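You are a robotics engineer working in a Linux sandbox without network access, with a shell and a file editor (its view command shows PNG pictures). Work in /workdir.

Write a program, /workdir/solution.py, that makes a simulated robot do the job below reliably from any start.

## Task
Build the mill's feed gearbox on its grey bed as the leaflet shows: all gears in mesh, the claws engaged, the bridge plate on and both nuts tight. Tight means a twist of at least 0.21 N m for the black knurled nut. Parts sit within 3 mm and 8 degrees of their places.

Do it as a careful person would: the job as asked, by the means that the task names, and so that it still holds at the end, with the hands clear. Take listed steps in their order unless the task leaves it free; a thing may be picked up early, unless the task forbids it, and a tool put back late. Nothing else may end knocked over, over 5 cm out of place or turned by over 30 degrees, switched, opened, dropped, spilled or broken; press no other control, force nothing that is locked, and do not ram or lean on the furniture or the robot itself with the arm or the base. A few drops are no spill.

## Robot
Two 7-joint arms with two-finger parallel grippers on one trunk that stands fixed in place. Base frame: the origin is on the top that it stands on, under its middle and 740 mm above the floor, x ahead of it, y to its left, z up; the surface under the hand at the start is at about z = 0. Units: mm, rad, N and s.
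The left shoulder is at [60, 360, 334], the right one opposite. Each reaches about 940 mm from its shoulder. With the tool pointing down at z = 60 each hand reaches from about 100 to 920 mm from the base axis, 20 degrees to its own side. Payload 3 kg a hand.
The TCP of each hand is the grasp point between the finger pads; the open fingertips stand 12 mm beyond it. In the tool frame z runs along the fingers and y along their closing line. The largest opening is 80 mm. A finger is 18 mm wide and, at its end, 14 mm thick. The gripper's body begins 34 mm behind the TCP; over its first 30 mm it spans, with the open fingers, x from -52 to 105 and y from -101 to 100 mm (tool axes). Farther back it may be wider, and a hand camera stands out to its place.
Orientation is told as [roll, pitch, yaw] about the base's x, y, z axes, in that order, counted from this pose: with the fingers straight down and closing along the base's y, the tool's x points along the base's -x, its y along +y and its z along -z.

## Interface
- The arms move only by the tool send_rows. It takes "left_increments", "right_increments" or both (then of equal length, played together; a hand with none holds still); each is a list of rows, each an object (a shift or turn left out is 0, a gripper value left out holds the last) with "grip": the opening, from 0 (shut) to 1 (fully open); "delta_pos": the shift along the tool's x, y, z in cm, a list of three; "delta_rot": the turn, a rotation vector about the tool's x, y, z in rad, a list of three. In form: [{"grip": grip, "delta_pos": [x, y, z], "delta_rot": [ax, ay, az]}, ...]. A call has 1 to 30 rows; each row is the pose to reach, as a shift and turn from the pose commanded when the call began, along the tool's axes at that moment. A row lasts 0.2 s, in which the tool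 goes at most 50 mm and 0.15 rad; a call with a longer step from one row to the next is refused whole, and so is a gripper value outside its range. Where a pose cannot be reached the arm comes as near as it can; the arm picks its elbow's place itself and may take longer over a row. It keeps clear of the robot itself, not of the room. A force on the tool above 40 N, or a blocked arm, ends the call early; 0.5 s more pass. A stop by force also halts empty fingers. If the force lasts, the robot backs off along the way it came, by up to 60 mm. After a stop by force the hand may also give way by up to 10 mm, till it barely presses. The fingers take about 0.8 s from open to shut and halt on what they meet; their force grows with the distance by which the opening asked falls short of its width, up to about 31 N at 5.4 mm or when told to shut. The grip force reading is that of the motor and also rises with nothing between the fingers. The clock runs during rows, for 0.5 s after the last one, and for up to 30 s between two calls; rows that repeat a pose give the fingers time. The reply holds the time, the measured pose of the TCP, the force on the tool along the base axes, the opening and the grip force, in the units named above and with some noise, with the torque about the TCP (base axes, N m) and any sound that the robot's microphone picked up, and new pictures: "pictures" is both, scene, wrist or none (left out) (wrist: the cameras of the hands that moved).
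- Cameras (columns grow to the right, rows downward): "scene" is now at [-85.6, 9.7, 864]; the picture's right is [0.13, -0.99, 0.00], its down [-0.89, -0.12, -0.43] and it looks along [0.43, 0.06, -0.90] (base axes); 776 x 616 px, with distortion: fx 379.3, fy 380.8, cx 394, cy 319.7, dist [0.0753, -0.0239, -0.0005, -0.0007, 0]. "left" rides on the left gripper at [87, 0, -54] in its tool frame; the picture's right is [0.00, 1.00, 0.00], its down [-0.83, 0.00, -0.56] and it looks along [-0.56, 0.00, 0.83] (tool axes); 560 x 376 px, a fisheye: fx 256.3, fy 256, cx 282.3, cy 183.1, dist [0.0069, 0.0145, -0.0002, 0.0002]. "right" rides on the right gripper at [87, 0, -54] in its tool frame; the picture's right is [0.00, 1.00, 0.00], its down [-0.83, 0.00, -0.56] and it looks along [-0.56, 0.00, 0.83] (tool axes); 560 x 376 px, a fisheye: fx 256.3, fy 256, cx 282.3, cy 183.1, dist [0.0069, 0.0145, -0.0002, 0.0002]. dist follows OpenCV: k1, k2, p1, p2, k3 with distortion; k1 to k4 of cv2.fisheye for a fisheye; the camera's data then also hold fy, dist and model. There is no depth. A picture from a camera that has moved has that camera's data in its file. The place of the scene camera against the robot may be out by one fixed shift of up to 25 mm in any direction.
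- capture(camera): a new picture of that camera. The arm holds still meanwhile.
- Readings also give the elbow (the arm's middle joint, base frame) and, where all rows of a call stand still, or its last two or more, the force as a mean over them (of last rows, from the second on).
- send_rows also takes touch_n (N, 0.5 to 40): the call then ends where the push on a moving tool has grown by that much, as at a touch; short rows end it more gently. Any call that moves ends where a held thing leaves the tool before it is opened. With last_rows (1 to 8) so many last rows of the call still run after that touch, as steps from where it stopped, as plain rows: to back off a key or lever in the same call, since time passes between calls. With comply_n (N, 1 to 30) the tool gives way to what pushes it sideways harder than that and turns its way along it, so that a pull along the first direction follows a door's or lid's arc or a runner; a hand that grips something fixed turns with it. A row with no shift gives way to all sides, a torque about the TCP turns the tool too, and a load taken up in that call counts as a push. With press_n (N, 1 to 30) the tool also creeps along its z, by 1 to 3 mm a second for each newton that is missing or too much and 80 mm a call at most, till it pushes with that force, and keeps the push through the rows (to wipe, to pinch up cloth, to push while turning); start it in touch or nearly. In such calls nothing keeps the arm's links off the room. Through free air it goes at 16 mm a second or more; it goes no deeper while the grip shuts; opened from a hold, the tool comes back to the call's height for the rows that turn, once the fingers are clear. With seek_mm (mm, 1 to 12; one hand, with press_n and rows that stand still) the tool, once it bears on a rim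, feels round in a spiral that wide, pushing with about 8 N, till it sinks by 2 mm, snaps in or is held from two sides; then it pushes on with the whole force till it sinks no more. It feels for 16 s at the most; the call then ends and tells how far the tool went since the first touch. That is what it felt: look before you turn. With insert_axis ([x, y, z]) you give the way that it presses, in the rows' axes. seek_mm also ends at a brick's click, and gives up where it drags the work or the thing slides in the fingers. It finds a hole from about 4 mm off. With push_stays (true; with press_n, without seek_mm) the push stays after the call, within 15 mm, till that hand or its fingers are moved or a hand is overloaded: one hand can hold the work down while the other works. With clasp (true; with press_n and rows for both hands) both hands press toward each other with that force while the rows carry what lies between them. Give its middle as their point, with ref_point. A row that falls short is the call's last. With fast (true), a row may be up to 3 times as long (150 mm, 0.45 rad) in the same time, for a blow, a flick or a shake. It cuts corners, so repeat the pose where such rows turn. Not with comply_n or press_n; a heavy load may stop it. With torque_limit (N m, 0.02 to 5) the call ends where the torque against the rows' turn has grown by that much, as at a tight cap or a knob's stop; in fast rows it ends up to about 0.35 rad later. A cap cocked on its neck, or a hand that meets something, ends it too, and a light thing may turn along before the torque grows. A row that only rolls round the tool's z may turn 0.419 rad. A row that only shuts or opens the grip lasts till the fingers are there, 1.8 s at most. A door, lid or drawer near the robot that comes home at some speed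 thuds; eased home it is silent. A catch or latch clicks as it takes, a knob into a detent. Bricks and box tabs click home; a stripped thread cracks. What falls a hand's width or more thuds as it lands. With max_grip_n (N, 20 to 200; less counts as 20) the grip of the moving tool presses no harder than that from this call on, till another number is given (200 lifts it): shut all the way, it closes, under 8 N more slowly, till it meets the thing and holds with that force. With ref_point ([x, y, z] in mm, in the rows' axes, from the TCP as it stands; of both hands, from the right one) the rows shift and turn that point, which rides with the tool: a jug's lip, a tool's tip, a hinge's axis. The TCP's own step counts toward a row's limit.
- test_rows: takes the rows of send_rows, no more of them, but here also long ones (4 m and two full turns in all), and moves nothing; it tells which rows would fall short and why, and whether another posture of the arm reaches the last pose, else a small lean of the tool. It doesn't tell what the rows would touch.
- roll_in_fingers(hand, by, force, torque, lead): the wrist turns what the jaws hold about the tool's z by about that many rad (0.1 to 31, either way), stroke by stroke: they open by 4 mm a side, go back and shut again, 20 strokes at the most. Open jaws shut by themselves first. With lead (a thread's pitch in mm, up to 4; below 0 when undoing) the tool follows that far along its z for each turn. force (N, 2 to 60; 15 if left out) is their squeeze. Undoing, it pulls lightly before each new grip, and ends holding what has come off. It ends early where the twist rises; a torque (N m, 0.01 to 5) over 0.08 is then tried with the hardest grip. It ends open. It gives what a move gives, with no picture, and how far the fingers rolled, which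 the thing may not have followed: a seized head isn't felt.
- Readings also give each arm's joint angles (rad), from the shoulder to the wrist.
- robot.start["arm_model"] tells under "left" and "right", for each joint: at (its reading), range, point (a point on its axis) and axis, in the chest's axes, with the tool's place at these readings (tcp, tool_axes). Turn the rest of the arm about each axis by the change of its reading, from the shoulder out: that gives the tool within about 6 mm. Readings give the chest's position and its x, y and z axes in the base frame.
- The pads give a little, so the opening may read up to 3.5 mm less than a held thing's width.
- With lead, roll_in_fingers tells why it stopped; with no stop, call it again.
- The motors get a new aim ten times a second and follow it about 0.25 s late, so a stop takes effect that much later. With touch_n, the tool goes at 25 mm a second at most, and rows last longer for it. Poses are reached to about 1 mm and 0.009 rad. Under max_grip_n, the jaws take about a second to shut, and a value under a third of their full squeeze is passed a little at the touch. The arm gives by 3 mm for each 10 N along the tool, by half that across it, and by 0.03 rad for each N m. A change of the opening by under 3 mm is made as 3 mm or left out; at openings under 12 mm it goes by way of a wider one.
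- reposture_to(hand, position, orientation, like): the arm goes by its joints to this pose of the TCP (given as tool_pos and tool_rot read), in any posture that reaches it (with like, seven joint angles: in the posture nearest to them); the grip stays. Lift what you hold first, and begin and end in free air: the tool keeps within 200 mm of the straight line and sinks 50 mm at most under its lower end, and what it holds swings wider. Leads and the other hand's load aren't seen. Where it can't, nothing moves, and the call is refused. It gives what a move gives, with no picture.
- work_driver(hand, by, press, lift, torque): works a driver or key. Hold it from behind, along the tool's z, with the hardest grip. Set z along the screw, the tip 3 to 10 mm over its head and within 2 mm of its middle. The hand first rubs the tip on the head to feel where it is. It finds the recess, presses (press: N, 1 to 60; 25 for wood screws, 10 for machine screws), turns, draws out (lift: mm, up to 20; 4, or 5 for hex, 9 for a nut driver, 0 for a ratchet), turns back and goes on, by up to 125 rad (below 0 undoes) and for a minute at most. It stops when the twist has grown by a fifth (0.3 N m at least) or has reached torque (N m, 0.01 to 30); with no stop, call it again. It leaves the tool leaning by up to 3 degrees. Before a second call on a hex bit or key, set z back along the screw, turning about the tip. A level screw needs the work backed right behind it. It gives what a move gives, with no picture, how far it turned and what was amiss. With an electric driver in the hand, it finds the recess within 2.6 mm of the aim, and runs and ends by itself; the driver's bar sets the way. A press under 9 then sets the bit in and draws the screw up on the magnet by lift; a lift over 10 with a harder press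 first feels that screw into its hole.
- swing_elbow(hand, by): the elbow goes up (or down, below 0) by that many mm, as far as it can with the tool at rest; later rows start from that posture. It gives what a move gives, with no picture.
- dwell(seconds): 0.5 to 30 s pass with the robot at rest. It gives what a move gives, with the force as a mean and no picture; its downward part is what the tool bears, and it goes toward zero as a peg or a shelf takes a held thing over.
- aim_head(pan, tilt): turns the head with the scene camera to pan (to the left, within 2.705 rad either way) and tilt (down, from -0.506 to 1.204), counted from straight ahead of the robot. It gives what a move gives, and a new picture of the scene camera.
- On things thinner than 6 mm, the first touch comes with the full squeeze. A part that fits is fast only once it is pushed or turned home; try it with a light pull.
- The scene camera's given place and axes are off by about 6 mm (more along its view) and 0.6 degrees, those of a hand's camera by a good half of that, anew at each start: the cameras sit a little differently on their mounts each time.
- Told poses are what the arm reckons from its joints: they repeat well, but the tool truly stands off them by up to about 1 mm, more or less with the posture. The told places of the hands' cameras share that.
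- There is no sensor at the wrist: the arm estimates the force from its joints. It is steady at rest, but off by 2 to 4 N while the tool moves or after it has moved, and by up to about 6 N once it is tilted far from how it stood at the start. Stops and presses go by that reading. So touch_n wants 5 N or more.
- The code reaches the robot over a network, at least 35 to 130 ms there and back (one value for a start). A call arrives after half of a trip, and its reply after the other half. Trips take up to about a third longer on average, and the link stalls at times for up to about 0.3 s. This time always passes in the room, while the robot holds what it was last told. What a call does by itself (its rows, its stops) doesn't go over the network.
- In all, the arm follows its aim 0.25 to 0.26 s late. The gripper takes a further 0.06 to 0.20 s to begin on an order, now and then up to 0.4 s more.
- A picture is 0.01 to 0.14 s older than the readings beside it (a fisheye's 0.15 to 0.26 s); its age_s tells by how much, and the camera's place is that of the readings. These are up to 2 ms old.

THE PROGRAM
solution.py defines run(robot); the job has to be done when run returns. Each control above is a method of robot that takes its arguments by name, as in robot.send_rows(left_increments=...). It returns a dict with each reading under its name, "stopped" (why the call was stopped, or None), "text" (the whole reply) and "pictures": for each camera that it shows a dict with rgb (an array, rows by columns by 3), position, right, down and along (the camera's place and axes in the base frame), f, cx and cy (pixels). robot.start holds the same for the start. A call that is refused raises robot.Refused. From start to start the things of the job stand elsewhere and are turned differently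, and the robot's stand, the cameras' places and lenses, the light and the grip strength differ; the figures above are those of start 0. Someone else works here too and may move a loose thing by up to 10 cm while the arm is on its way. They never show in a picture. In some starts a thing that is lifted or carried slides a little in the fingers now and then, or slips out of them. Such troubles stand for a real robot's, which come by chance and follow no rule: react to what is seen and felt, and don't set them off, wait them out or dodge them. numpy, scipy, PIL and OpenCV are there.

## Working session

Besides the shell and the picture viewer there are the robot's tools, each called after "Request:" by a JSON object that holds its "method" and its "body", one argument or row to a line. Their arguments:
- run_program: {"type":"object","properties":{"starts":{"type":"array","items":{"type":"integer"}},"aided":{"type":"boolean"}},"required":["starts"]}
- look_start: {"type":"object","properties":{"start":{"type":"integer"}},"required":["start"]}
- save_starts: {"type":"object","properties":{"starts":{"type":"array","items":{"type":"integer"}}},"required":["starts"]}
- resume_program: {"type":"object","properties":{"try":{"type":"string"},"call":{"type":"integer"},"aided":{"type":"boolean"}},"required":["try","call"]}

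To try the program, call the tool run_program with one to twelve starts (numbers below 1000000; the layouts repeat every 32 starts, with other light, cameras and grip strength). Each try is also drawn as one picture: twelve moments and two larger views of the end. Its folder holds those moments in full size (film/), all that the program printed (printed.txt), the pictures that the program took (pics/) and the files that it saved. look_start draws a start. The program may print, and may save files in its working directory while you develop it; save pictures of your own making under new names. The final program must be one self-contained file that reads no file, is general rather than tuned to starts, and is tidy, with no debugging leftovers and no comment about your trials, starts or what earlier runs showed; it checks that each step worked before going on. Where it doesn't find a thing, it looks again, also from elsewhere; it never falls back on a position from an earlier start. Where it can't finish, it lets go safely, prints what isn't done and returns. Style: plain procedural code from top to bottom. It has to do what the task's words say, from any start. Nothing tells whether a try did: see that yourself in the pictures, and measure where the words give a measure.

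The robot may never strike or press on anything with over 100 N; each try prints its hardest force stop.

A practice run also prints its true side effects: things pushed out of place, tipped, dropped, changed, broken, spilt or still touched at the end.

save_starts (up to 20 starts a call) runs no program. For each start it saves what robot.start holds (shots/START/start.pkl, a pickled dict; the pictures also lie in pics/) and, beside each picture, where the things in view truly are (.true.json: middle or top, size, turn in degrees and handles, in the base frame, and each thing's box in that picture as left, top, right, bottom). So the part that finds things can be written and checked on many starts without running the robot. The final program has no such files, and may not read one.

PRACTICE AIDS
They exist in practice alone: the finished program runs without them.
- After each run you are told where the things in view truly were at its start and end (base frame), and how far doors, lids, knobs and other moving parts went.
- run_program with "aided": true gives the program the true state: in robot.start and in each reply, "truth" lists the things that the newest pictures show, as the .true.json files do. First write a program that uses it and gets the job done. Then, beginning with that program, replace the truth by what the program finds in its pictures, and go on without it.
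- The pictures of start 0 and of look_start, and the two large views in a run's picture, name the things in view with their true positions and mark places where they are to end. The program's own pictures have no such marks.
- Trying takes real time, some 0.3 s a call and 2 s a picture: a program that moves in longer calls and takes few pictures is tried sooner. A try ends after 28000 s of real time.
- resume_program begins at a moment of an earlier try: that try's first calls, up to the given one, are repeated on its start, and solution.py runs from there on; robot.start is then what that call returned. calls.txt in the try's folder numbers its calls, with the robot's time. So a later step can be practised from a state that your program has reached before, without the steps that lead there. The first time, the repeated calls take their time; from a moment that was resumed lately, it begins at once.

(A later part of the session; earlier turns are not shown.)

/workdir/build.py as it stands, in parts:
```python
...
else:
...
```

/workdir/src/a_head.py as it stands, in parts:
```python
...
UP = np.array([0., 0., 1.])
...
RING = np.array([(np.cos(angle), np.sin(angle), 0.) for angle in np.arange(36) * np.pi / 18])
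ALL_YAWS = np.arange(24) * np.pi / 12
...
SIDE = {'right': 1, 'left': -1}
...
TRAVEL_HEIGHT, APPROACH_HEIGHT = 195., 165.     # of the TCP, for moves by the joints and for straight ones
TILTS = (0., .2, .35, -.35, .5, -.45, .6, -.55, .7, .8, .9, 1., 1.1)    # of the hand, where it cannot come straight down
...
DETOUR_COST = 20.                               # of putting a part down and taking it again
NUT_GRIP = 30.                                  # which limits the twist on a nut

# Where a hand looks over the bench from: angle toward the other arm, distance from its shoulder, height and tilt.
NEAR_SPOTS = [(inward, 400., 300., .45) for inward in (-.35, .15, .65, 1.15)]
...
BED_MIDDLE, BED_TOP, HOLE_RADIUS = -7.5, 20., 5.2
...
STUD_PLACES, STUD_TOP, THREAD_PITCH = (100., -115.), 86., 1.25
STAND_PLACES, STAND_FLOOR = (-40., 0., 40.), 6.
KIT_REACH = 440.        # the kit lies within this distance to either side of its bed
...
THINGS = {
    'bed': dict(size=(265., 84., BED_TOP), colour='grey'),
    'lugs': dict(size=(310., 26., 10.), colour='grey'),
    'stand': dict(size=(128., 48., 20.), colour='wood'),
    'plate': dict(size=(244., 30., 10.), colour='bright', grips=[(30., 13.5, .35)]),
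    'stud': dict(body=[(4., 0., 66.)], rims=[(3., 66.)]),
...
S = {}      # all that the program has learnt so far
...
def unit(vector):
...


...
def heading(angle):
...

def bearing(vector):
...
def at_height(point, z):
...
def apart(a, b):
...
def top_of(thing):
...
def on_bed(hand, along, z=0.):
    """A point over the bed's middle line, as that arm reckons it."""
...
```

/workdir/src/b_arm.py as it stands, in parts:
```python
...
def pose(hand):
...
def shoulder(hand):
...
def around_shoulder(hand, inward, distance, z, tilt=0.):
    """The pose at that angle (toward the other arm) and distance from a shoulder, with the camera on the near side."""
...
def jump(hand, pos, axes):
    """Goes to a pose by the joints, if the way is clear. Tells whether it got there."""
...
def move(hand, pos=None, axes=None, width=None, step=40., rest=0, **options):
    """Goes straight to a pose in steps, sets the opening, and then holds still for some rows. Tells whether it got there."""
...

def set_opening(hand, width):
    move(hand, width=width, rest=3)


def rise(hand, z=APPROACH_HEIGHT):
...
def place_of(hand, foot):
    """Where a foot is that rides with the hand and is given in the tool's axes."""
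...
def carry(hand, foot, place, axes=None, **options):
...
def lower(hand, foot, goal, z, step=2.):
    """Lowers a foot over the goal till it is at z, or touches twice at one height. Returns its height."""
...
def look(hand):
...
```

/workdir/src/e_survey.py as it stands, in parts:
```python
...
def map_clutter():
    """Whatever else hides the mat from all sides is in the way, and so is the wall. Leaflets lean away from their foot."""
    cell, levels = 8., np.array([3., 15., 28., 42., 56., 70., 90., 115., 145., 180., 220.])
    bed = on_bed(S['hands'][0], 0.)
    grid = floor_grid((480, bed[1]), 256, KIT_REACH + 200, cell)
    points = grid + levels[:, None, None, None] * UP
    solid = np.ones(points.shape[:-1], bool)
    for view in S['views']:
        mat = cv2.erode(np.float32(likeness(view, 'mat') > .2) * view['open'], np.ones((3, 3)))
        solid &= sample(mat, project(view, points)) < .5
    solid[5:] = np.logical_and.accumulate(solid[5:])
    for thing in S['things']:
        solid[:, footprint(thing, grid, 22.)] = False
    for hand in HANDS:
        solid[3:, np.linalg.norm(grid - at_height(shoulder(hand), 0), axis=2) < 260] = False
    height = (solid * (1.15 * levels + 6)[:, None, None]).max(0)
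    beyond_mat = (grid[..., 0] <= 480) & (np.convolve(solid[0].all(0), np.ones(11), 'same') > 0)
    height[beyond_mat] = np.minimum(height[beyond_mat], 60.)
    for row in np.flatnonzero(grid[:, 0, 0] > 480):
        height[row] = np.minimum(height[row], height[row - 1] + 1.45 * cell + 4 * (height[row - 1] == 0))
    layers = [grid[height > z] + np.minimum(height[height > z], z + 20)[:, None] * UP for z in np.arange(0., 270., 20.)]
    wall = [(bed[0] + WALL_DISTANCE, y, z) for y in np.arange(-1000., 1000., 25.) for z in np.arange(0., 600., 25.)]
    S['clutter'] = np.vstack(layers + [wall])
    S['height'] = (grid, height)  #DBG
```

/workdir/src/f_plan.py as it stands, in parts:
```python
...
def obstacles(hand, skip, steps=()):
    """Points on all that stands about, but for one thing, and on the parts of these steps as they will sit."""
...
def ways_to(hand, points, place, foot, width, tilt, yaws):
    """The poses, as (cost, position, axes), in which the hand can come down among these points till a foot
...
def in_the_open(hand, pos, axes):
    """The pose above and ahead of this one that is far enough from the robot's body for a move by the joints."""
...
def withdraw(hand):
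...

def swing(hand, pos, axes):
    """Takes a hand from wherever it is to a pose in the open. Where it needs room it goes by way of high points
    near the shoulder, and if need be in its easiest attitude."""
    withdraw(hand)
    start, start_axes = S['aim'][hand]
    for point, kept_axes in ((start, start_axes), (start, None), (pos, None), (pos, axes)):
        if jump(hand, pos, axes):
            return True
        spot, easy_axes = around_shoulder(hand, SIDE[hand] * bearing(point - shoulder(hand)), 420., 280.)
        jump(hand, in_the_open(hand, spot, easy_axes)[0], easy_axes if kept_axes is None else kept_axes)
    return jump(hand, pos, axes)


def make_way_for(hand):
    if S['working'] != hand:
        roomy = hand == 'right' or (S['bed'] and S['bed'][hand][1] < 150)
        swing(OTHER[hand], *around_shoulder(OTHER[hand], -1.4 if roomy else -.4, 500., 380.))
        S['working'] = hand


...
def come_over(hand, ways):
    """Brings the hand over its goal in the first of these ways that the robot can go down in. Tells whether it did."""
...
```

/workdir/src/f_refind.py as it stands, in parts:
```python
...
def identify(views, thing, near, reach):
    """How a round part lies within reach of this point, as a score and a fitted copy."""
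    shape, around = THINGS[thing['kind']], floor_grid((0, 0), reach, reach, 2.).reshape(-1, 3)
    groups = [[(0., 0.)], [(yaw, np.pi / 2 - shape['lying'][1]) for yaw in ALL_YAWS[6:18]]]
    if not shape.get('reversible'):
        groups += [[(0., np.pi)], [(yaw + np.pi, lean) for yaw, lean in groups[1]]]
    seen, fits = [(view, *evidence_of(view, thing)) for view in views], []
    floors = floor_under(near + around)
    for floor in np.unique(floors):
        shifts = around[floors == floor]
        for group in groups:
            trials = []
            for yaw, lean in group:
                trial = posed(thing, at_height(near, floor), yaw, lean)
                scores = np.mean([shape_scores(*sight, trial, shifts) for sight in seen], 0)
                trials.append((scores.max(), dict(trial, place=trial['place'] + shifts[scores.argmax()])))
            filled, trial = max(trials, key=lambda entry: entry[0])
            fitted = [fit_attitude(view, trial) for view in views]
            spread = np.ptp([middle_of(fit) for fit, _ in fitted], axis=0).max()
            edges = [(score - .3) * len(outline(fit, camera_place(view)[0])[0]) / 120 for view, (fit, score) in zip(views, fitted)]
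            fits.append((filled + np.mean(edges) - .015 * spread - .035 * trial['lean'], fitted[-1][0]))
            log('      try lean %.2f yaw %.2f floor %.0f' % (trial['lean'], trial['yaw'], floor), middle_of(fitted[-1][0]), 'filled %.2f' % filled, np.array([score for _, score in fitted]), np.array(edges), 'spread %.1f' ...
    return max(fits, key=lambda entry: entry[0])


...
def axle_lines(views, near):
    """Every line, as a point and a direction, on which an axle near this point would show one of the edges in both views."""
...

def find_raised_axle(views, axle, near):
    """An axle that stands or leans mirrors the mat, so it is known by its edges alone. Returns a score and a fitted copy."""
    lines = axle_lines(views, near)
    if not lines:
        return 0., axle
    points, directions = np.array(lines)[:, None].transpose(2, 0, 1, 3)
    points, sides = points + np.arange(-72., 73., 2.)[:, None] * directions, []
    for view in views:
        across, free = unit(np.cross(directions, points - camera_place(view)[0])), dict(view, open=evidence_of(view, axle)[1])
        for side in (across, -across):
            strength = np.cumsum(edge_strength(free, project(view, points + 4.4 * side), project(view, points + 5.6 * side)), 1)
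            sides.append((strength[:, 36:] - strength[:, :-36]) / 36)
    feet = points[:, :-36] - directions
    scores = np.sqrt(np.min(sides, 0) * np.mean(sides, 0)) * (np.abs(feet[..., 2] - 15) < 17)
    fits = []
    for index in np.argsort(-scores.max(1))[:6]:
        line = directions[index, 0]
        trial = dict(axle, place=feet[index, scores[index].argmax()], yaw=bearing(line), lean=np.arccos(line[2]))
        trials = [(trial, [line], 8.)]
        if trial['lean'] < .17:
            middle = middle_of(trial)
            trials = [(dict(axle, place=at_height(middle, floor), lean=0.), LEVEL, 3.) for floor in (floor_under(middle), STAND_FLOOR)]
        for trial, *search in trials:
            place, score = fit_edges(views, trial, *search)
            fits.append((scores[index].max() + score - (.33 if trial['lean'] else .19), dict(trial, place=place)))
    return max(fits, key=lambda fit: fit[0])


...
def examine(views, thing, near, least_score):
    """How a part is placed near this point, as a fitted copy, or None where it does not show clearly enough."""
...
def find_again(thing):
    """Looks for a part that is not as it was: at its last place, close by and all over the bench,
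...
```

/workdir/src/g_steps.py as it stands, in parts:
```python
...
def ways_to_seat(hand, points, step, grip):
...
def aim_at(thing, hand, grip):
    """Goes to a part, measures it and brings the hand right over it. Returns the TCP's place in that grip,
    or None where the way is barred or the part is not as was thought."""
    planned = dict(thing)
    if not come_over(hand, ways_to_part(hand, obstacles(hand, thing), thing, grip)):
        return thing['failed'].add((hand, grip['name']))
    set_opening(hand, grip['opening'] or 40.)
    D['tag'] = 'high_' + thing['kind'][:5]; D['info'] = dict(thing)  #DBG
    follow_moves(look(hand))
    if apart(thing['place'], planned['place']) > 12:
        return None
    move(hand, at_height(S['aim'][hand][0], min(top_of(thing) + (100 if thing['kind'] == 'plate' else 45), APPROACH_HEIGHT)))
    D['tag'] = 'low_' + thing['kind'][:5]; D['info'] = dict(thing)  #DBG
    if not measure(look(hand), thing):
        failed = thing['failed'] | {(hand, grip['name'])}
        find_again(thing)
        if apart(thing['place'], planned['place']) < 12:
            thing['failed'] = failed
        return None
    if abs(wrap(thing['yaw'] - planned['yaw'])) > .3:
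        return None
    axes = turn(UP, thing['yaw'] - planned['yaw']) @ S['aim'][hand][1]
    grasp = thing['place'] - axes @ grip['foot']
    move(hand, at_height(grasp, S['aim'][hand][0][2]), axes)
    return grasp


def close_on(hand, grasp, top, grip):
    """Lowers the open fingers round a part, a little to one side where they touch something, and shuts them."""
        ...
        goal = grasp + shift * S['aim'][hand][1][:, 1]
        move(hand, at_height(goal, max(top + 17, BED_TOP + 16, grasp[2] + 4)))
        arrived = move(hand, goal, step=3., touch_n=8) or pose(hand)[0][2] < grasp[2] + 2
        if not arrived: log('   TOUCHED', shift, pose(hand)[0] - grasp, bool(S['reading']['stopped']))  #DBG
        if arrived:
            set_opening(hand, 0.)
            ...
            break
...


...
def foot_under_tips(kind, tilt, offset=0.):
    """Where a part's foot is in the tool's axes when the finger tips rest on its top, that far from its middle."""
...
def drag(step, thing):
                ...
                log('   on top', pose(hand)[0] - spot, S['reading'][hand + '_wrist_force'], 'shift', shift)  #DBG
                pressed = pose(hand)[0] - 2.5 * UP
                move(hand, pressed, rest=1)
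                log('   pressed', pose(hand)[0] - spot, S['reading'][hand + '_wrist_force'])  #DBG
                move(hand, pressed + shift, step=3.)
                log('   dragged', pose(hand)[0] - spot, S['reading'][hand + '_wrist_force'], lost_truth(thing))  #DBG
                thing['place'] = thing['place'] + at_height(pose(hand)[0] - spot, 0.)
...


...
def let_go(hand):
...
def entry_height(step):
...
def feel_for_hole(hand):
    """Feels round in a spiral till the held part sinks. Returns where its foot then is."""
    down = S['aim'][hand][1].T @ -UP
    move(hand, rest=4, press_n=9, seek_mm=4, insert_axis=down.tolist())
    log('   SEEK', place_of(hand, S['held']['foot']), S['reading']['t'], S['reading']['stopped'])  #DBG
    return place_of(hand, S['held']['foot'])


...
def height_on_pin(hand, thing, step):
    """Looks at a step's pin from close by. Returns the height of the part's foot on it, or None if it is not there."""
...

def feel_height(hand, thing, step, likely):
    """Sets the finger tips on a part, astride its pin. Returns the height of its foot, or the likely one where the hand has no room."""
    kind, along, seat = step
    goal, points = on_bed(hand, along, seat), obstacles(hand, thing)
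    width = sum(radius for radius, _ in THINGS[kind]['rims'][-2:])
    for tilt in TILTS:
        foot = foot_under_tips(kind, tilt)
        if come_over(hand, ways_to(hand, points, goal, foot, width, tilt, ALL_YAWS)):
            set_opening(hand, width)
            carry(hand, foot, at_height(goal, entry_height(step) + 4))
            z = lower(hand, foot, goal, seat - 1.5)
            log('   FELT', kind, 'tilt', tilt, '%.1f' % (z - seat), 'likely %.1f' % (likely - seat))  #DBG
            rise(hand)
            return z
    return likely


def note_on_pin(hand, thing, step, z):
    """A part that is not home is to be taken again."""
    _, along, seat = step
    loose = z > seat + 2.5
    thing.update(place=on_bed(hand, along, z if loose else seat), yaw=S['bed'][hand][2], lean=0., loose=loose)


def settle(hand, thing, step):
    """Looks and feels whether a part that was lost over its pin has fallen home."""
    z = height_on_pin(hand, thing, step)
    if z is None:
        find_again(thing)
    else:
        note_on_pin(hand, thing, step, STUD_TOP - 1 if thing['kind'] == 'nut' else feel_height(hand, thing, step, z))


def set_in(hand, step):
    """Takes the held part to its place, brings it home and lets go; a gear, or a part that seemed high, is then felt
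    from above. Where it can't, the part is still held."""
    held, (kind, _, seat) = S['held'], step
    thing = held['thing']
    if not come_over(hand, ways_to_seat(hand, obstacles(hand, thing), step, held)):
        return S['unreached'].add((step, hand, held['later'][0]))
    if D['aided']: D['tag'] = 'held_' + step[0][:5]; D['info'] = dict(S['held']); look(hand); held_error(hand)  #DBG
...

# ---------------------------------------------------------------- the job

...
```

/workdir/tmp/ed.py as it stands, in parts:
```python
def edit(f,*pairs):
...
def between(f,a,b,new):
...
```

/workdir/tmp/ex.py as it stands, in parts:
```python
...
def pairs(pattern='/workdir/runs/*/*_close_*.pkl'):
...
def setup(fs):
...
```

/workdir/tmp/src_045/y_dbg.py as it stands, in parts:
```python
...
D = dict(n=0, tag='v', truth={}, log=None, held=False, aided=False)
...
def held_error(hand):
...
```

```bash
cd /workdir; grep -vE "way not clear|no posture|try lean" runs/049_start135/log.txt | sed -n 20,75p | cut -c1-200; cat tmp/ed.py; cat tmp/a1.py; cat tmp/ex.py
```

```text
SAVE survey t 150.5
('axle', 52.5, 5.0) right (0.0, 0.0, 0.0, 24.0, 0) [ 90.65 145.12   6.  ] lean 0.00 cost 1.1 True t 150.5
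   fit axle [ 87.95 145.32   6.  ] moved [-2.7  0.2  0. ] 0.00 score 0.83 truth 0.7
   grip right width 9.2 [ 0.15 -0.22 -0.3 ]
   down [0.06 0.22 5.  ] stopped in row 15  [0.1, -1.4, 1.4]
SAVE step1 t 193.2
('axle', 0.0, 5.0) right (0.0, 0.0, 0.0, 24.0, 0) [ 74.   181.49   6.  ] lean 0.00 cost 1.4 True t 193.2
   fit axle [ 71.5  181.79   6.  ] moved [-2.5  0.3  0. ] 0.00 score 0.80 truth 0.5
   grip right width 9.2 [-0.3   0.21  0.  ]
   down [0.2  0.38 5.3 ] stopped in row 15  [0.3, -0.1, 2.5]
SAVE step2 t 223.0
('axle', -52.5, 5.0) right (-0.35, 0.0, 0.0, 24.0, 22) [ 57.35 217.87   6.  ] lean 0.00 cost 4.6 True t 223.0
   fit axle [ 55.45 217.67   6.  ] moved [-1.9 -0.2  0. ] 0.00 score 0.63 truth 0.6
   grip right width 9.2 [-0.25 -0.17  0.04]
   STOP send_rows stopped in row 3 (right hand): the held thing left the tool; the commanded pose is now the measured one [array([ 55.1, 217.2, 165.3]), array([146.3, 852.6, 380.1])]
DROPPED axle [ 55.35 217.37  99.9 ] 240.8 stopped in row 3 (right hand): the held thing left the tool; the commanded pose is now the measured one
   CANDIDATE axle [ 55.35 217.37   0.  ] 0.69 [ 65.95 213.77  58.  ] lean 0.00 yaw 0.00 truly [([60.0, 216.0, 44.0], 10)]
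   CANDIDATE axle [ 55.35 217.37   0.  ] 0.33 [ 65.26 248.2   38.  ] lean 0.00 yaw 0.00 truly [([60.0, 216.0, 44.0], 10)]
('axle', -52.5, 5.0) right (-0.35, 0.0, 0.0, 24.0, 22) [ 65.95 213.77  20.  ] lean 0.00 cost 4.2 True t 278.9
('axle', -52.5, 5.0) right (-0.45, 0.0, 0.0, 24.0, 29) [ 65.95 213.77  20.  ] lean 0.00 cost 19.7 True t 295.9
('axle', -52.5, 5.0) right (-0.55, 0.0, 0.0, 24.0, 34) [ 65.95 213.77  20.  ] lean 0.00 cost 35.5 True t 305.4
('axle', -52.5, 5.0) left (0.8, 0.0, 0.0, 24.0, -46) [ 65.95 213.77  20.  ] lean 0.00 cost 52.5 True t 313.8
   fit axle [ 65.25 214.57  20.  ] moved [-0.7  0.8  0. ] 0.00 score 0.57 truth 5.4
   grip left width 8.7 [-0.54 -0.68  0.78]
   down [-0.28  0.29 33.68] stopped in row 3 ( [1.4, -1.5, 1.1]
   SEEK [214.24 -44.51  27.69] 363.6 None
   down [-0.23  0.99  3.6 ]  [0.0, 0.1, 3.0]
SAVE step3 t 374.7
('bush', 52.5, 20.0) left (0.0, 0.0, 0.0, 30.0, 0) [438.   151.49   0.  ] lean 0.00 cost 3.1 True t 374.7
   fit bush [438.5  152.29   0.  ] moved [0.5 0.8 0. ] 0.00 score 0.94 truth 0.6
   grip left width 15.2 [ 0.2  -0.09  0.3 ]
   down [ 0.19 -0.09 20.3 ] stopped in row 9 ( [1.4, -1.5, 1.4]
SAVE step4 t 414.2
('bush', 0.0, 20.0) right (0.0, 0.0, 0.0, 30.0, 0) [120.    67.49   0.  ] lean 0.00 cost 3.4 True t 414.2
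   fit bush [119.4   67.79   0.  ] moved [-0.6  0.3  0. ] 0.00 score 0.97 truth 0.6
   grip right width 15.2 [ 0.   -0.29  0.2 ]
   down [ 0.41 -0.04 19.8 ]  [-0.1, -2.2, 4.0]
SAVE step5 t 459.7
('bush', -52.5, 20.0) left (0.0, 0.0, 0.0, 30.0, 0) [282.    53.49   0.  ] lean 0.00 cost 4.9 True t 459.7
   gone nut [244.   249.49   0.  ] 0.18 -> 0.18 [246.   249.49   0.  ] err 1.1
   fit bush [282.    53.09   0.  ] moved [ 0.  -0.4  0. ] 0.00 score 0.97 truth 1.3
   grip left width 15.2 [-0.1   0.11  0.5 ]
   down [-0.14 -0.66 19.7 ]  [1.0, 0.8, 4.7]
SAVE step6 t 502.4
('black gear', 52.5, 24.0) right (0.0, 0.0, 0.0, 38.0, 0) [ 444.   -274.51    0.  ] lean 0.00 cost 2.1 True t 502.4
('black gear', 52.5, 24.0) right (0.2, 0.0, 0.0, 38.0, -8) [ 444.   -274.51    0.  ] lean 0.00 cost 18.7 True t 517.5
   fit black gear [ 445.7  -274.61    0.  ] moved [ 1.7 -0.1  0. ] 0.00 score 0.79 truth 0.9
   grip right width 24.2 [-0.1  -0.09  0.35]
   down [-0.19  0.12 23.8 ]  [0.1, -2.1, 6.4]
SAVE step7 t 565.9
('steel gear', 0.0, 24.0) left (0.0, 0.0, 0.0, 41.0, 0) [ 236.   -310.51    0.  ] lean 0.00 cost 7.3 True t 565.9
   test_rows left [ 236.   -310.51   24.7 ] row 1, 2 (row 1: the arm would meet the other arm; short by 20.0 mm and 0.017 rad; another posture of the arm 
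   test_rows left [ 236.   -310.51   24.7 ] row 1, 2 (row 1: the arm would meet the other arm; short by 19.0 mm and 0.017 rad; another posture of the arm 
   test_rows left [ 236.   -310.51   24.7 ] row 1, 2 (row 1: the arm would meet the other arm; short by 20.0 mm and 0.017 rad; another posture of the arm 
   test_rows left [ 236.   -310.51   24.7 ] row 1, 2 (row 1: the arm would meet the other arm; short by 20.0 mm and 0.017 rad; another posture of the arm 
('steel gear', 0.0, 24.0) left (0.2, 0.0, 0.0, 41.0, -5) [ 236.   -310.51    0.  ] lean 0.00 cost 23.7 True t 590.4
def edit(f,*pairs):
    f='/workdir/src/'+f; s=open(f).read()
    for x,y in pairs:
        assert s.count(x)==1,(x,s.count(x)); s=s.replace(x,y)
    open(f,'w').write(s)
def between(f,a,b,new):
    f='/workdir/src/'+f; s=open(f).read()
    i=s.index(a); j=s.index(b,i+1) if b else len(s)
    open(f,'w').write(s[:i]+new+s[j:])
exec(open('/workdir/tmp/ex.py').read().split("if __name__")[0])
fs=['/workdir/runs/049_start135/v036_close_axle.pkl','/workdir/runs/049_start135/v037_close_axle.pkl']
views,thing,near,t=setup(fs); print(t,near,[(v['hand'],v['d']['pose'][0]) for v in views])
ims=[crop(v,(60,216,44),90,3) for v in views]
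v=lv('/workdir/runs/049_start141/v056_low_steel.pkl'); print(v['d']['pose'],yaw_of(v['d']['pose'][1]),v['d']['r']['right_elbow'],v['d']['r']['right_joint angles'])
ims.append(cv2.resize(cv2.imread(sorted(glob.glob('/workdir/runs/049_start141/film/*'))[-3]),(720,540)))
cv2.imwrite('/workdir/tmp/m.png',np.hstack(ims))
for t in v['d']['truth']: print(t['name'],t['centre'],t['size'])
exec(open('/workdir/tmp/lv.py').read())
log=lambda *a:None
def pairs(pattern='/workdir/runs/*/*_close_*.pkl'):
    out=[]; last=None
    for f in sorted(glob.glob(pattern)):
        d=pickle.load(open(f,'rb')); n=int(f.split('/')[-1][1:4])
        if not d['truth'] or 'near' not in (d.get('info') or {}): continue
        key=(f.split('/')[-2],tuple(d['info']['near'].round(1)))
        if last==(key,n-1) and len(out[-1])==1: out[-1].append(f)
        else: out.append([f])
        last=(key,n)
    return out
def setup(fs):
    views=[lv(f) for f in fs]; d=views[0]['d']
    S['things']=d['things']; near=d['info']['near']; kind=d['info']['kind']
    thing=[t for t in S['things'] if t['kind']==kind and np.allclose(t['place'],d['info']['place'])][0]
    T={}
    for v in views:
        for t in v['d']['truth'] or []:
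            if NM.get(t['name'],t['name'])==kind and all(np.linalg.norm(t['centre']-middle_of(o))>6 for o in others_than(thing) if o['kind']==kind):
                T[tuple(t['centre'])]=t
    T=sorted(T.values(),key=lambda t:apart(t['centre'],near))
    return views,thing,near,(T[0] if T else None)
if __name__=='__main__':
  part,of=int(sys.argv[1]),int(sys.argv[2]); ok=0; tt=[]
  for i,fs in enumerate(pairs()):
    if i%of!=part: continue
    try: views,thing,near,t=setup(fs)
    except Exception as e: print(i,'setup',e); continue
    t0=time.time()
    f=examine(views,thing,near,.55); lvl=1
    tt.append(time.time()-t0)
    if f is None: f=examine(views,thing,near,.32); lvl=2
    d=t and apart(t['centre'],near); tag=(i,fs[0][14:-15],thing['kind'],len(fs),'lvl',lvl)
    if f is None:
        if t and d<60: print(*tag,'MISSED d %.0f'%d,t['centre'],t['tilt'],flush=True)
        else: ok+=1
        continue
    e=middle_of(f)-t['centre'] if t else np.ones(3)*99
    dl=t and min(abs(np.degrees(f['lean'])-t['tilt']),abs(180-np.degrees(f['lean'])-t['tilt']) if THINGS[f['kind']].get('reversible') else 99)
    if np.abs(e).max()>3 or dl>4: print(*tag,'d %3.0f'%(d or 0),'lean %.0f'%np.degrees(f['lean']),t and t['tilt'], 'err',e.round(1),middle_of(f).round(),flush=True)
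    else:
        ok+=1
        if lvl==2: print(*tag,'ok at 2')
  print('ok',ok,'time',np.mean(tt),np.max(tt))
```

```bash
cd /workdir; grep -vE "way not clear|no posture|try lean" runs/049_start124/log.txt | sed -n 18,75p | cut -c1-220; echo; grep -vE "way not clear|no posture|try lean" runs/049_start141/log.txt | grep -A28 -m1 "DROPPED steel" | cut -c1-220
```

```text
stock nut [408.    49.55   0.  ] 0.75 err 0.5
stock nut [ 394.   -348.45    0.  ] 0.65 err 0.5
SAVE survey t 134.1
later bush [ 72.   249.55   0.  ] None
('bush', -52.5, 20.0) left (0.9, 0.0, 0.0, 30.0, -32) [ 72.   249.55   0.  ] lean 0.00 cost 19.5 True t 134.1
later bush [ 72.   249.55   0.  ] None
('bush', -52.5, 20.0) left (1.1, 0.0, 0.0, 30.0, -36) [ 72.   249.55   0.  ] lean 0.00 cost 42.0 True t 149.9
later bush [ 72.   249.55   0.  ] None
('bush', -52.5, 20.0) left (1.0, 0.0, 0.0, 30.0, -34) [ 72.   249.55   0.  ] lean 0.00 cost 77.4 True t 149.9
later bush [ 72.   249.55   0.  ] None
later plate [334.   -80.45   0.  ] None
DRAG plate [334.   -80.45   0.  ] left ('drag', np.float64(0.0), 0.0, 0.0) cost 4.1 t 149.9
   plate holes [  60.     7.5  -45.   107.5 -107.5] [0.17 0.61 0.  ]
   on top [0.02 0.26 0.2 ] [-0.8, 0.7, 0.2] shift [30.  0.  0.]
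   pressed [0.12 0.16 0.2 ] [-1.6, 2.1, 5.1]
   STOP send_rows stopped in row 3 (left hand): the force on the tool passed its limit at 40 N (the readings are from after the stop); the commanded pose is now the mea [array([ 145.6, -852.1,  379.8]), array([338.7, -82
   dragged [ 3.72 -0.84  1.1 ] [0.1, 0.2, 0.8] [([338.0, -82.0, 5.0], 0)]
   test_rows left [ 178.6  -189.82  260.  ] row 1 (row 1: the arm would meet the other arm; short by 5.0 mm and 0.0 rad; no clear posture reaches the last
   PLATE 0.8246055841445923 [338.7 -82.    0. ] 1.55 [([338.0, -82.0, 5.0], 0)]
later plate [338.7 -82.    0. ] None
('plate', -7.5, 68.0) right (0.0, 0.0, 0.0, 32.0, 40) [338.7 -82.    0. ] lean 0.00 cost 23.4 True t 221.8
   plate holes [ 60.    7.5 -45.  107.5] [0.08 0.23 0.  ]
   grip right width 29.6 [-0.08 -0.08  0.2 ]
   down [ 0.41  0.26 -0.08]  [0.9, 0.8, 4.6]
   put down plate [340.41 257.55   0.  ] yaw 0.00 lean 0.00 cost 3.1 z 0.0
('axle', 52.5, 5.0) right (0.0, 0.0, 0.0, 24.0, 0) [166.93  85.69   6.  ] lean 0.00 cost 0.9 True t 265.2
   fit axle [167.23  86.19   6.  ] moved [0.3 0.5 0. ] 0.00 score 0.71 truth 0.3
   grip right width 9.1 [-0.13 -0.09 -0.1 ]
   down [-0.02  0.37  4.9 ] stopped in row 15  [1.2, 1.3, 1.9]
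SAVE step1 t 295.6
('axle', 0.0, 5.0) right (0.0, 0.0, 0.0, 24.0, 0) [154.   123.55   6.  ] lean 0.00 cost 1.0 True t 295.6
   fit axle [153.2  123.85   6.  ] moved [-0.8  0.3  0. ] 0.00 score 0.69 truth 0.9
   grip right width 9.2 [-0.1  -0.15  0.  ]
   down [-0.12  0.52  5.  ] stopped in row 15  [-0.8, 1.9, -0.3]
SAVE step2 t 322.4
('axle', -52.5, 5.0) right (0.0, 0.0, 0.0, 24.0, 0) [141.07 161.4    6.  ] lean 0.00 cost 1.3 True t 322.4
   fit axle [139.57 160.2    6.  ] moved [-1.5 -1.2  0. ] 0.00 score 0.70 truth 0.9
   grip right width 9.2 [-0.27  0.2   0.4 ]
   down [0.12 0.06 5.1 ] stopped in row 15  [1.1, 0.3, -0.6]
SAVE step3 t 351.1
later bush [ 72.   249.55   0.  ] None
('bush', -52.5, 20.0) right (1.1, 0.0, 0.0, 30.0, -36) [ 72.   249.55   0.  ] lean 0.00 cost 76.0 True t 351.1
later bush [ 72.   249.55   0.  ] None
('bush', 52.5, 20.0) left (0.0, 0.0, 0.0, 30.0, 0) [326.   167.55   0.  ] lean 0.00 cost 3.1 True t 351.1
   fit bush [326.2  168.35   0.  ] moved [0.2 0.8 0. ] 0.00 score 0.98 truth 0.4
   grip left width 15.1 [-0.1   0.45  0.3 ]
   down [ 0.29  0.23 19.7 ]  [0.0, 1.5, 3.2]
SAVE step4 t 399.4
('bush', 0.0, 20.0) left (0.0, 0.0, 0.0, 30.0, 0) [ 186.   -126.45    0.  ] lean 0.00 cost 3.5 True t 399.4
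   fit bush [ 186.2  -127.25    0.  ] moved [ 0.2 -0.8  0. ] 0.00 score 0.97 truth 1.1
   grip left width 15.1 [ 0.2  -0.05  0.1 ]
   down [ 0.19  0.05 20.  ]  [-0.7, 1.9, 3.4]
SAVE step5 t 434.2
('bush', -52.5, 20.0) left (0.9, 0.0, 0.0, 30.0, -32) [ 72.   249.55   0.  ] lean 0.00 cost 14.3 True t 434.2
('bush', -52.5, 20.0) left (1.0, 0.0, 0.0, 30.0, -34) [ 72.   249.55   0.  ] lean 0.00 cost 27.5 True t 434.2
   test_rows left [ 72.84 244.38  44.06] row 2 (row 2: the arm would meet the robot's body; short by 110.0 mm and 0.0 rad; no clear posture reaches the
('bush', -52.5, 20.0) left (1.1, 0.0, 0.0, 30.0, -36) [ 72.   249.55   0.  ] lean 0.00 cost 42.8 True t 441.1
('bush', -52.5, 20.0) right (1.1, 0.0, 0.0, 30.0, -36) [ 72.   249.55   0.  ] lean 0.00 cost 76.0 True t 441.1

DROPPED steel gear [ 487.92 -412.6   268.31] 445.9 stopped (right hand): the held thing left the tool; the commanded pose is now the measured one
   CANDIDATE steel gear [ 487.92 -412.6     0.  ] 0.44 [ 544.52 -372.6    37.  ] lean 1.57 yaw 4.69 truly [([640.0, -563.0, 12.0], 180)]
   CANDIDATE steel gear [ 627.  -559.7    0. ] 0.86 [ 640.  -562.9   11.5] lean 3.14 yaw 0.00 truly [([640.0, -563.0, 12.0], 180)]
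('steel gear', 0.0, 24.0) right (0.9, 0.0, 0.0, 88.5, 5) [ 640.  -562.9   23. ] lean 3.14 cost 65.8 False t 491.2
   STOP send_rows stopped in row 3 (right hand): the force on the tool passed its limit at 40 N (the readings are from after the stop); the commanded pose is now the me [array([ 637. , -561. ,  103.1]), array([145.3, 852
   fit steel gear [ 641.1 -564.2   23. ] moved [ 1.1 -1.3  0. ] 0.00 score 0.62 truth 1.6
   STOP send_rows stopped in row 2 (right hand): the force on the tool passed its limit at 40 N (the readings are from after the stop); the commanded pose is now the me [array([ 637. , -561.7,  101.8]), array([145.3, 852
   TOUCHED 0.0 [-2.21 -0.38 81.53] True
   STOP send_rows stopped in row 2 (right hand): the force on the tool passed its limit at 40 N (the readings are from after the stop); the commanded pose is now the me [array([ 636.4, -562.1,  100.9]), array([145.3, 852
   TOUCHED 0.9 [-2.61 -0.78 80.63] True
   STOP send_rows stopped in row 2 (right hand): the force on the tool passed its limit at 40 N (the readings are from after the stop); the commanded pose is now the me [array([ 637.4, -561.9,  102. ]), array([145.3, 852
   TOUCHED -0.9 [-1.91 -0.68 81.73] True
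   STOP send_rows stopped in row 2 (right hand): the force on the tool passed its limit at 40 N (the readings are from after the stop); the commanded pose is now the me [array([ 637.8, -562.3,  102.7]), array([145.3, 852
   TOUCHED 1.8 [-1.21 -0.68 82.03] True
   STOP send_rows stopped in row 2 (right hand): the force on the tool passed its limit at 40 N (the readings are from after the stop); the commanded pose is now the me [array([ 638.1, -562.2,  103.6]), array([145.3, 852
   TOUCHED -1.8 [-1.01 -1.08 83.23] True
   PICK FAILED [-1.01 -0.98 87.13] None 79.5
('steel gear', 0.0, 24.0) right (1.0, 0.0, 0.0, 88.5, 1) [ 641.1 -564.2   23. ] lean 3.14 cost 85.4 False t 525.4
   fit steel gear [ 640.4 -563.8   23. ] moved [-0.7  0.4  0. ] 0.00 score 0.50 truth 0.9
   grip right width 74.0 [-0.26  0.41 -0.18]
   down [-0.3 -0.5 24.9] stopped in row 4 ( [-1.2, 3.4, 3.5]
```

```bash
cd /workdir; grep -h -A4 "^DRAG" runs/0[34]*/log.txt | grep -E "DRAG|on top|pressed|dragged|STOP" | cut -c1-200 | tail -60; cat tmp/seq.py; cat tmp/mock.py | head -70
```

```text
DRAG plate [334.   -80.57   0.  ] left ('drag', np.float64(0.0), 0.0, 0.0) cost 4.1 t 190.0
DRAG spacer [184.   289.88   0.  ] left ('drag', 0.0, 0.7, 0.0) cost 21.7 t 176.0
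DRAG spacer [184.   289.88   0.  ] left ('drag', 0.0, 0.7, np.float64(8.3)) cost 13.8 t 176.0
DRAG plate [336.   -80.52   0.  ] left ('drag', np.float64(0.0), 0.0, 0.0) cost 3.9 t 135.4
DRAG brass gear [ 66.5 -11.4   0. ] left ('drag', 0.0, -0.35, np.float64(-8.0)) cost 10.9 t 690.2
DRAG spacer [184.   289.71   0.  ] left ('drag', 0.0, 0.7, 0.0) cost 21.5 t 169.8
DRAG spacer [184.   289.71   0.  ] left ('drag', 0.0, 0.7, np.float64(8.3)) cost 13.7 t 169.8
   on top [-0.17 -0.59  0.22] [0.4, -0.2, 3.1] shift [ -0. -30.   0.]
DRAG spacer [183.93 292.92   0.  ] left ('drag', 0.0, 0.7, 0.0) cost 25.8 t 254.9
DRAG spacer [183.93 292.92   0.  ] left ('drag', 0.0, 0.7, np.float64(8.3)) cost 15.4 t 254.9
   on top [ 0.4  -0.7   0.32] [0.3, -0.4, 2.3] shift [-30.   -51.96   0.  ]
DRAG nut [166.   312.83   0.  ] right ('drag', 0.0, -0.45, np.float64(-10.8)) cost 25.8 t 148.9
DRAG nut [166.   312.83   0.  ] right ('drag', 0.0, -0.55, np.float64(-10.8)) cost 11.5 t 298.2
DRAG plate [334.   -80.45   0.  ] left ('drag', np.float64(0.0), 0.0, 0.0) cost 4.1 t 149.9
exec(open('/workdir/tmp/mock.py').read())
import glob,re,collections
L=collections.defaultdict(list)
for f in sorted(glob.glob('/workdir/runs/0[3-9]*/survey.state')):
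    m=re.search(r'runs/(\d+)_start(\d+)',f); L[int(m[2])%32].append(f)
def d(p,th): return '%s %s '%(th['kind'][:6],th['place'][:2].round())+('NONE' if p is None else '%.0f %s t%.2f%s'%(p[0],p[2][0],p[3]['tilt'],'' if p[4] else ' detour'))
for k in ([int(a) for a in sys.argv[1:]] or sorted(L)):
    load(L[k][-1]); S['held']=None; S['unreached']=set(); out=[]; t0=time.time()
    for kind,n in {s[0]:n for n,s in enumerate(STEPS) if s[0]!='axle'}.items():
        for th in loose_parts(kind):
            p=best_plan(STEPS[n],[th],STEPS[:n])
            if not p or p[0]>30:
                now=best_plan(STEPS[n],[th]); out.append('EARLY '+d(p,th)+' now '+d(now,th))
                if now: th['place']=free_places(now[2],th,obstacles(now[2],th,STEPS[:-3]),[0.])[0][0]; th['yaw']=0.
    for step in STEPS:
        p=best_plan(step,loose_parts(step[0])); th=p[1] if p else loose_parts(step[0])[0]
        if not p or p[0]>16 or not p[4]: out.append(d(p,th))
        th.update(place=on_bed(S['hands'][0],step[1],step[2]),yaw=S['bed'][S['hands'][0]][2],loose=False)
    print('L%d'%k,'%.0fs'%(time.time()-t0),'; '.join(out),flush=True)
import sys,pickle,time
exec(open('/workdir/solution.py').read())
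log=print
def load(path):
    S.clear(); S.update(pickle.load(open(path,'rb'))); S['reading']={}; S['views']=[]
def show(p): return p and ('%.1f'%p[0],p[2],p[3]['name'],'later',np.array(p[3]['later']),p[4])
```

```bash
cd /workdir; cp -r src tmp/src_049; cat > tmp/e1.py <<'EOF'
exec(open('/workdir/tmp/ed.py').read())
between('g_steps.py','def feel_height','# ---------------------------------------------------------------- the job','''def feel_height(hand, thing, step, likely):
    """Sets the finger tips on a part, astride its pin. Returns the height of its foot, or the likely one where the hand has no room."""
    kind, along, seat = step
    goal, points = on_bed(hand, along, seat), obstacles(hand, thing)
    width = 0. if kind == 'axle' else sum(radius for radius, _ in THINGS[kind]['rims'][-2:]) + 1
    for tilt in TILTS:
        foot = foot_under_tips(kind, tilt)
        if come_over(hand, ways_to(hand, points, goal, foot, width, tilt, ALL_YAWS)):
            set_opening(hand, width)
            carry(hand, foot, at_height(goal, entry_height(step) + 4))
            z = lower(hand, foot, goal, seat - 6)
            log('   FELT', kind, 'tilt', tilt, '%.1f' % (z - seat), 'likely %.1f' % (likely - seat))  #DBG
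            rise(hand)
            return z
    return likely


def note_height(hand, thing, step, z):
    """A part that is above its seat is to be taken again, and one that is not there is looked for."""
    _, along, seat = step
    if z < seat - 3.5:
        thing.update(place=on_bed(hand, along), lean=0., failed=set())
        return find_again(thing)
    loose = z > seat + 2.5
    thing.update(place=on_bed(hand, along, z if loose else seat), yaw=S['bed'][hand][2], lean=0., loose=loose)


def settle(hand, thing, step):
    """Looks and feels whether a part that was lost over its pin has fallen home."""
    z = height_on_pin(hand, thing, step)
    if z is None:
        find_again(thing)
    else:
        note_height(hand, thing, step, STUD_TOP - 1 if thing['kind'] == 'nut' else feel_height(hand, thing, step, z))


def set_in(hand, step):
    """Takes the held part to its place, brings it home, lets go and feels it from above. Where it can't, the part is still held."""
    held, (kind, _, seat) = S['held'], step
    thing = held['thing']
    if not come_over(hand, ways_to_seat(hand, obstacles(hand, thing), step, held)):
        return S['unreached'].add((step, hand, held['later'][0]))
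    if D['aided']: D['tag'] = 'held_' + step[0][:5]; D['info'] = dict(S['held']); look(hand); held_error(hand)  #DBG
    if not (screw_on if kind == 'nut' else slide_on)(hand, step):
        return rise(hand)
    z = place_of(hand, held['foot'])[2]
    let_go(hand)
    note_height(hand, thing, step, seat if kind in ('plate', 'nut') else feel_height(hand, thing, step, z))


''')
edit('g_steps.py',
("""    move(hand, at_height(S['aim'][hand][0], min(top_of(thing) + (100 if thing['kind'] == 'plate' else 45), APPROACH_HEIGHT)))
""","""    move(hand, at_height(S['aim'][hand][0], min(top_of(thing) + (100 if thing['kind'] == 'plate' else 45), APPROACH_HEIGHT)))
    if S['reading']['stopped']:
        return thing['failed'].add((hand, grip['name']))
"""),
("""        move(hand, at_height(goal, max(top + 17, BED_TOP + 16, grasp[2] + 4)))
""","""        move(hand, at_height(goal, max(top + 17, BED_TOP + 16, grasp[2] + 4)))
        if S['reading']['stopped']:
            break
"""),
("""                pressed = pose(hand)[0] - 2.5 * UP
                move(hand, pressed, rest=1)
                log('   pressed', pose(hand)[0] - spot, S['reading'][hand + '_wrist_force'])  #DBG
                move(hand, pressed + shift, step=3.)
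""","""                move(hand, rest=3, press_n=DRAG_PRESS, insert_axis=downward(hand))
                log('   pressed', pose(hand)[0] - spot, S['reading'][hand + '_wrist_force'])  #DBG
                move(hand, pose(hand)[0] + shift, step=3., press_n=DRAG_PRESS, insert_axis=downward(hand))
"""),
("""    down = S['aim'][hand][1].T @ -UP
    move(hand, rest=4, press_n=9, seek_mm=4, insert_axis=down.tolist())
""","""    move(hand, rest=4, press_n=9, seek_mm=4, insert_axis=downward(hand))
"""),
)
edit('a_head.py',("NUT_GRIP = 30.                                  # which limits the twist on a nut\n","NUT_GRIP = 30.                                  # which limits the twist on a nut\nDRAG_PRESS = 6.\n"))
edit('b_arm.py',("def set_opening(hand, width):","""def downward(hand):
    return (S['aim'][hand][1].T @ -UP).tolist()


def set_opening(hand, width):"""))
between('f_plan.py','def swing','def make_way_for','''def swing(hand, pos, axes):
    """Takes a hand from wherever it is to a pose in the open. Where it needs room it goes by way of high points
    near the shoulder, if need be in its easiest attitude, and then by way of higher ones."""
    withdraw(hand)
    start, start_axes = S['aim'][hand]
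    for z in (280., 400.):
        for point, kept_axes in ((start, start_axes), (start, None), (pos, None), (pos, axes)):
            if jump(hand, pos, axes):
                return True
            spot, easy_axes = around_shoulder(hand, SIDE[hand] * bearing(point - shoulder(hand)), 420., z)
            if not jump(hand, in_the_open(hand, spot, easy_axes)[0], easy_axes if kept_axes is None else kept_axes):
                rise(hand, z)
    return jump(hand, pos, axes)


''')
edit('e_survey.py',("""    layers = [grid""","""    height = np.maximum(height, cv2.dilate(height * (height > 60), np.ones((3, 3))) - 1.45 * cell)
    layers = [grid"""))
edit('f_refind.py',
("""        for group in groups:
""","""        for group in groups[thing['kind'] == 'axle' and floor > 0:]:
"""),
("""    lines = axle_lines(views, near)
""","""    lines = axle_lines(views, near) + stand_lines(near)
"""),
("""def find_raised_axle(""",'''def stand_lines(near):
    """The lines on which an axle stands or leans in a hole of the stand near this point."""
    stand = next(thing for thing in S['things'] if thing['kind'] == 'stand')
    holes = [at_height(stand['place'] + along * heading(stand['yaw']), STAND_FLOOR + 7) for along in STAND_PLACES]
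    return [(hole, unit(UP + STAND_PLAY * way)) for hole in holes if apart(hole, near) < 50 for way in (0., *RING)]


def find_raised_axle('''))
edit('a_head.py',("STAND_PLACES, STAND_FLOOR = (-40., 0., 40.), 6.","STAND_PLACES, STAND_FLOOR, STAND_PLAY = (-40., 0., 40.), 6., .18"))
EOF
python3 tmp/e1.py; python3 build.py dbg; cat > tmp/a2.py <<'EOF'
exec(open('/workdir/tmp/ex.py').read().split("if __name__")[0])
log=print
fs=['/workdir/runs/049_start135/v036_close_axle.pkl','/workdir/runs/049_start135/v037_close_axle.pkl']
views,thing,near,t=setup(fs); print(t,near)
S['reading']={}
print([(o['kind'],o['place'],o['yaw']) for o in S['things'] if o['kind']=='stand'], [x for x in views[0]['d']['truth'] if 'stand' in x['name']])
f=examine(views,thing,near,.55); print(f)
EOF
python3 tmp/a2.py
```

```text
1872 lines
{'name': 'steel axle', 'centre': [60.0, 216.0, 44.0], 'size': [10.0, 10.0, 76.0], 'yaw': -55.0, 'tilt': 10, 'foot_top_z': [5.0, 83.0]} [ 55.35 217.37   0.  ]
[('stand', array([ 74.  , 181.49,   0.  ]), np.float64(2.0))] []Traceback (most recent call last):
  File "/workdir/tmp/a2.py", line 7, in <module>
    f=examine(views,thing,near,.55); print(f)
  File "<string>", line 1192, in examine
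  File "<string>", line 1054, in identify
TypeError: slice indices must be integers or None or have an __index__ method
```

```bash
cd /workdir; cat > tmp/e1.py <<'EOF'
exec(open('/workdir/tmp/ed.py').read())
edit('f_refind.py',
("""        for group in groups[thing['kind'] == 'axle' and floor > 0:]:
""","""        for group in groups[1:] if thing['kind'] == 'axle' and floor else groups:
"""))
EOF
python3 tmp/e1.py; python3 build.py dbg; python3 tmp/a2.py
```

```text
1872 lines
{'name': 'steel axle', 'centre': [60.0, 216.0, 44.0], 'size': [10.0, 10.0, 76.0], 'yaw': -55.0, 'tilt': 10, 'foot_top_z': [5.0, 83.0]} [ 55.35 217.37   0.  ]
[('stand', array([ 74.  , 181.49,   0.  ]), np.float64(2.0))] []
      try lean 0.00 yaw 0.00 floor 0 [ 53.35 258.47  38.  ] filled 0.32 [0.46 0.46] [0.11 0.11] spread 0.9 => 0.41
      try lean 1.57 yaw 3.93 floor 0 [ 53.85 259.77   5.  ] filled 0.14 [0.35 0.34] [0.04 0.03] spread 0.5 => 0.11
      try lean 1.57 yaw 2.62 floor 20 [ 84.65 202.77  25.  ] filled 0.11 [0.55 0.48] [0.19 0.14] spread 0.9 => 0.21
      try lean 0.00 yaw 0.00 floor 0 [ 53.25 258.97  38.  ] filled 0.20 [0.26 0.41] [-0.03  0.08] spread 3.0 => 0.18
      try lean 1.57 yaw 2.88 floor 0 [ 33.95 275.17   5.  ] filled 0.30 [0.51 0.49] [0.21 0.19] spread 0.4 => 0.44
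      try lean 1.57 yaw 1.57 floor 20 [ 68.55 244.17  25.  ] filled 0.08 [0.48 0.46] [0.18 0.16] spread 1.6 => 0.17
   CANDIDATE axle [ 55.35 217.37   0.  ] 0.44 [ 33.95 275.17   5.  ] lean 1.57 yaw 3.04 truly []
   CANDIDATE axle [ 55.35 217.37   0.  ] 1.06 [ 61.27 215.61  38.1 ] lean 0.18 yaw -0.52 truly []
{'kind': 'axle', 'place': array([ 55.44, 218.97,   0.7 ]), 'yaw': -0.5235987755982985, 'lean': np.float64(0.17809293823119723), 'loose': True, 'failed': set()}
```

```bash
cd /workdir; sed -i 's/^log=lambda \*a:None/log=lambda *a:None\nS["reading"]={}/' tmp/ex.py; cat > tmp/ex2.py <<'EOF'
exec(open('/workdir/tmp/ex.py').read().replace("for i,fs in enumerate(pairs()):","for i,fs in enumerate(pairs('/workdir/runs/*/*_close_axle.pkl')):"))
EOF
(python3 tmp/ex2.py 0 2 > tmp/o0.txt 2>&1 &) ; python3 tmp/ex2.py 1 2 > tmp/o1.txt 2>&1; sleep 20; cat tmp/o0.txt tmp/o1.txt
```

```text
0 034_start73/v032 axle 2 lvl 1 d   2 lean 0 5 err [-3.4  0.7  0. ] [202. 206.  44.]
2 034_start73/v037 axle 2 lvl 2 d 412 lean 30 5 err [384.8  25.6  14.8] [590. 231.  59.]
6 034_start73/v058 axle 2 lvl 1 d  40 lean 0 5 err [-3.1  1.1  0. ] [202. 206.  44.]
8 034_start73/v075 axle 2 lvl 1 d  62 lean 0 5 err [-3.   1.8  0. ] [202. 207.  44.]
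18 034_start74/v078 axle 2 lvl 2 d  63 lean 31 0 err [-16.7 -27.4 -21.2] [218. 114.  23.]
26 035_start75/v061 axle 1 lvl 2 MISSED d 53 [245.0, 306.0, 58.0] 0
36 035_start76/v077 axle 2 lvl 2 d 477 lean 41 0 err [  13.6 -476.   -33.2] [273. 115.  25.]
38 035_start76/v081 axle 2 lvl 2 d  50 lean 79 0 err [-27.1 -25.  -43.2] [232. 566.  15.]
46 039_start79/v036 axle 2 lvl 2 d  90 lean 90 90 err [107.2 -26.2   0. ] [261. 229.   5.]
52 039_start79/v057 axle 2 lvl 2 d 170 lean 58 26 err [  22.5 -125.2  -13.3] [264. 180.  35.]
74 040_start101/v036 axle 2 lvl 1 d   3 lean 0 7 err [4.8 0.6 0. ] [283. 204.  44.]
76 040_start101/v050 axle 2 lvl 2 ok at 2
84 040_start101/v095 axle 2 lvl 2 ok at 2
90 044_start124/v040 axle 2 lvl 1 d   5 lean 0 7 err [-2.9 -3.2  0. ] [162.  79.  44.]
92 045_start129/v036 axle 2 lvl 1 d   2 lean 10 0 err [ -0.4 -39.1 -17.7] [168. 206.  26.]
96 045_start129/v059 axle 2 lvl 1 d   2 lean 10 0 err [ -0.5 -38.8 -16.1] [168. 206.  28.]
ok 35 time 1.4211019399214764 2.2677550315856934
5 034_start73/v056 axle 2 lvl 1 d  62 lean 0 5 err [-3.6  1.9  0. ] [201. 207.  44.]
9 034_start73/v077 axle 2 lvl 1 d  40 lean 0 5 err [-3.2  1.4  0. ] [202. 206.  44.]
11 034_start74/v036 axle 2 lvl 2 d  63 lean 31 0 err [-18.5 -26.8 -21.1] [217. 114.  23.]
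13 034_start74/v040 axle 2 lvl 2 d 513 lean 30 0 err [ 341.6 -379.4   22.6] [ 577. -238.   67.]
15 034_start74/v058 axle 2 lvl 2 d  63 lean 31 0 err [-18.4 -27.5 -20.5] [217. 113.  24.]
29 035_start75/v079 axle 1 lvl 2 MISSED d 53 [245.0, 306.0, 58.0] 0
31 035_start76/v039 axle 2 lvl 2 d 205 lean 0 0 err [ -11.5 -207.9    0. ] [247. 383.  58.]
33 035_start76/v057 axle 2 lvl 2 d 477 lean 41 0 err [  14.  -475.9  -32.7] [273. 115.  25.]
35 035_start76/v061 axle 2 lvl 2 d  52 lean 0 1 err [  0.4   0.4 -14. ] [259. 591.  44.]
45 039_start79/v032 axle 2 lvl 1 d   4 lean 0 8 err [3.4 3.6 0. ] [238. 221.  44.]
51 039_start79/v056 axle 1 lvl 2 d 385 lean 0 26 err [350.1 -63.1 -10. ] [592. 242.  38.]
77 040_start101/v054 axle 2 lvl 2 ok at 2
79 040_start101/v057 axle 2 lvl 2 d 143 lean 37 90 err [  3.1 166.4  15.8] [263. 113.  41.]
81 040_start101/v075 axle 2 lvl 2 ok at 2
85 040_start101/v097 axle 2 lvl 2 d 198 lean 51 90 err [ -0.5 149.2   6.3] [260.  96.  31.]
97 049_start135/v036 axle 2 lvl 1 d   5 lean 10 10 err [ 1.3 -0.4 -5.9] [ 61. 216.  38.]
ok 35 time 1.3965441353467045 2.4333434104919434
```

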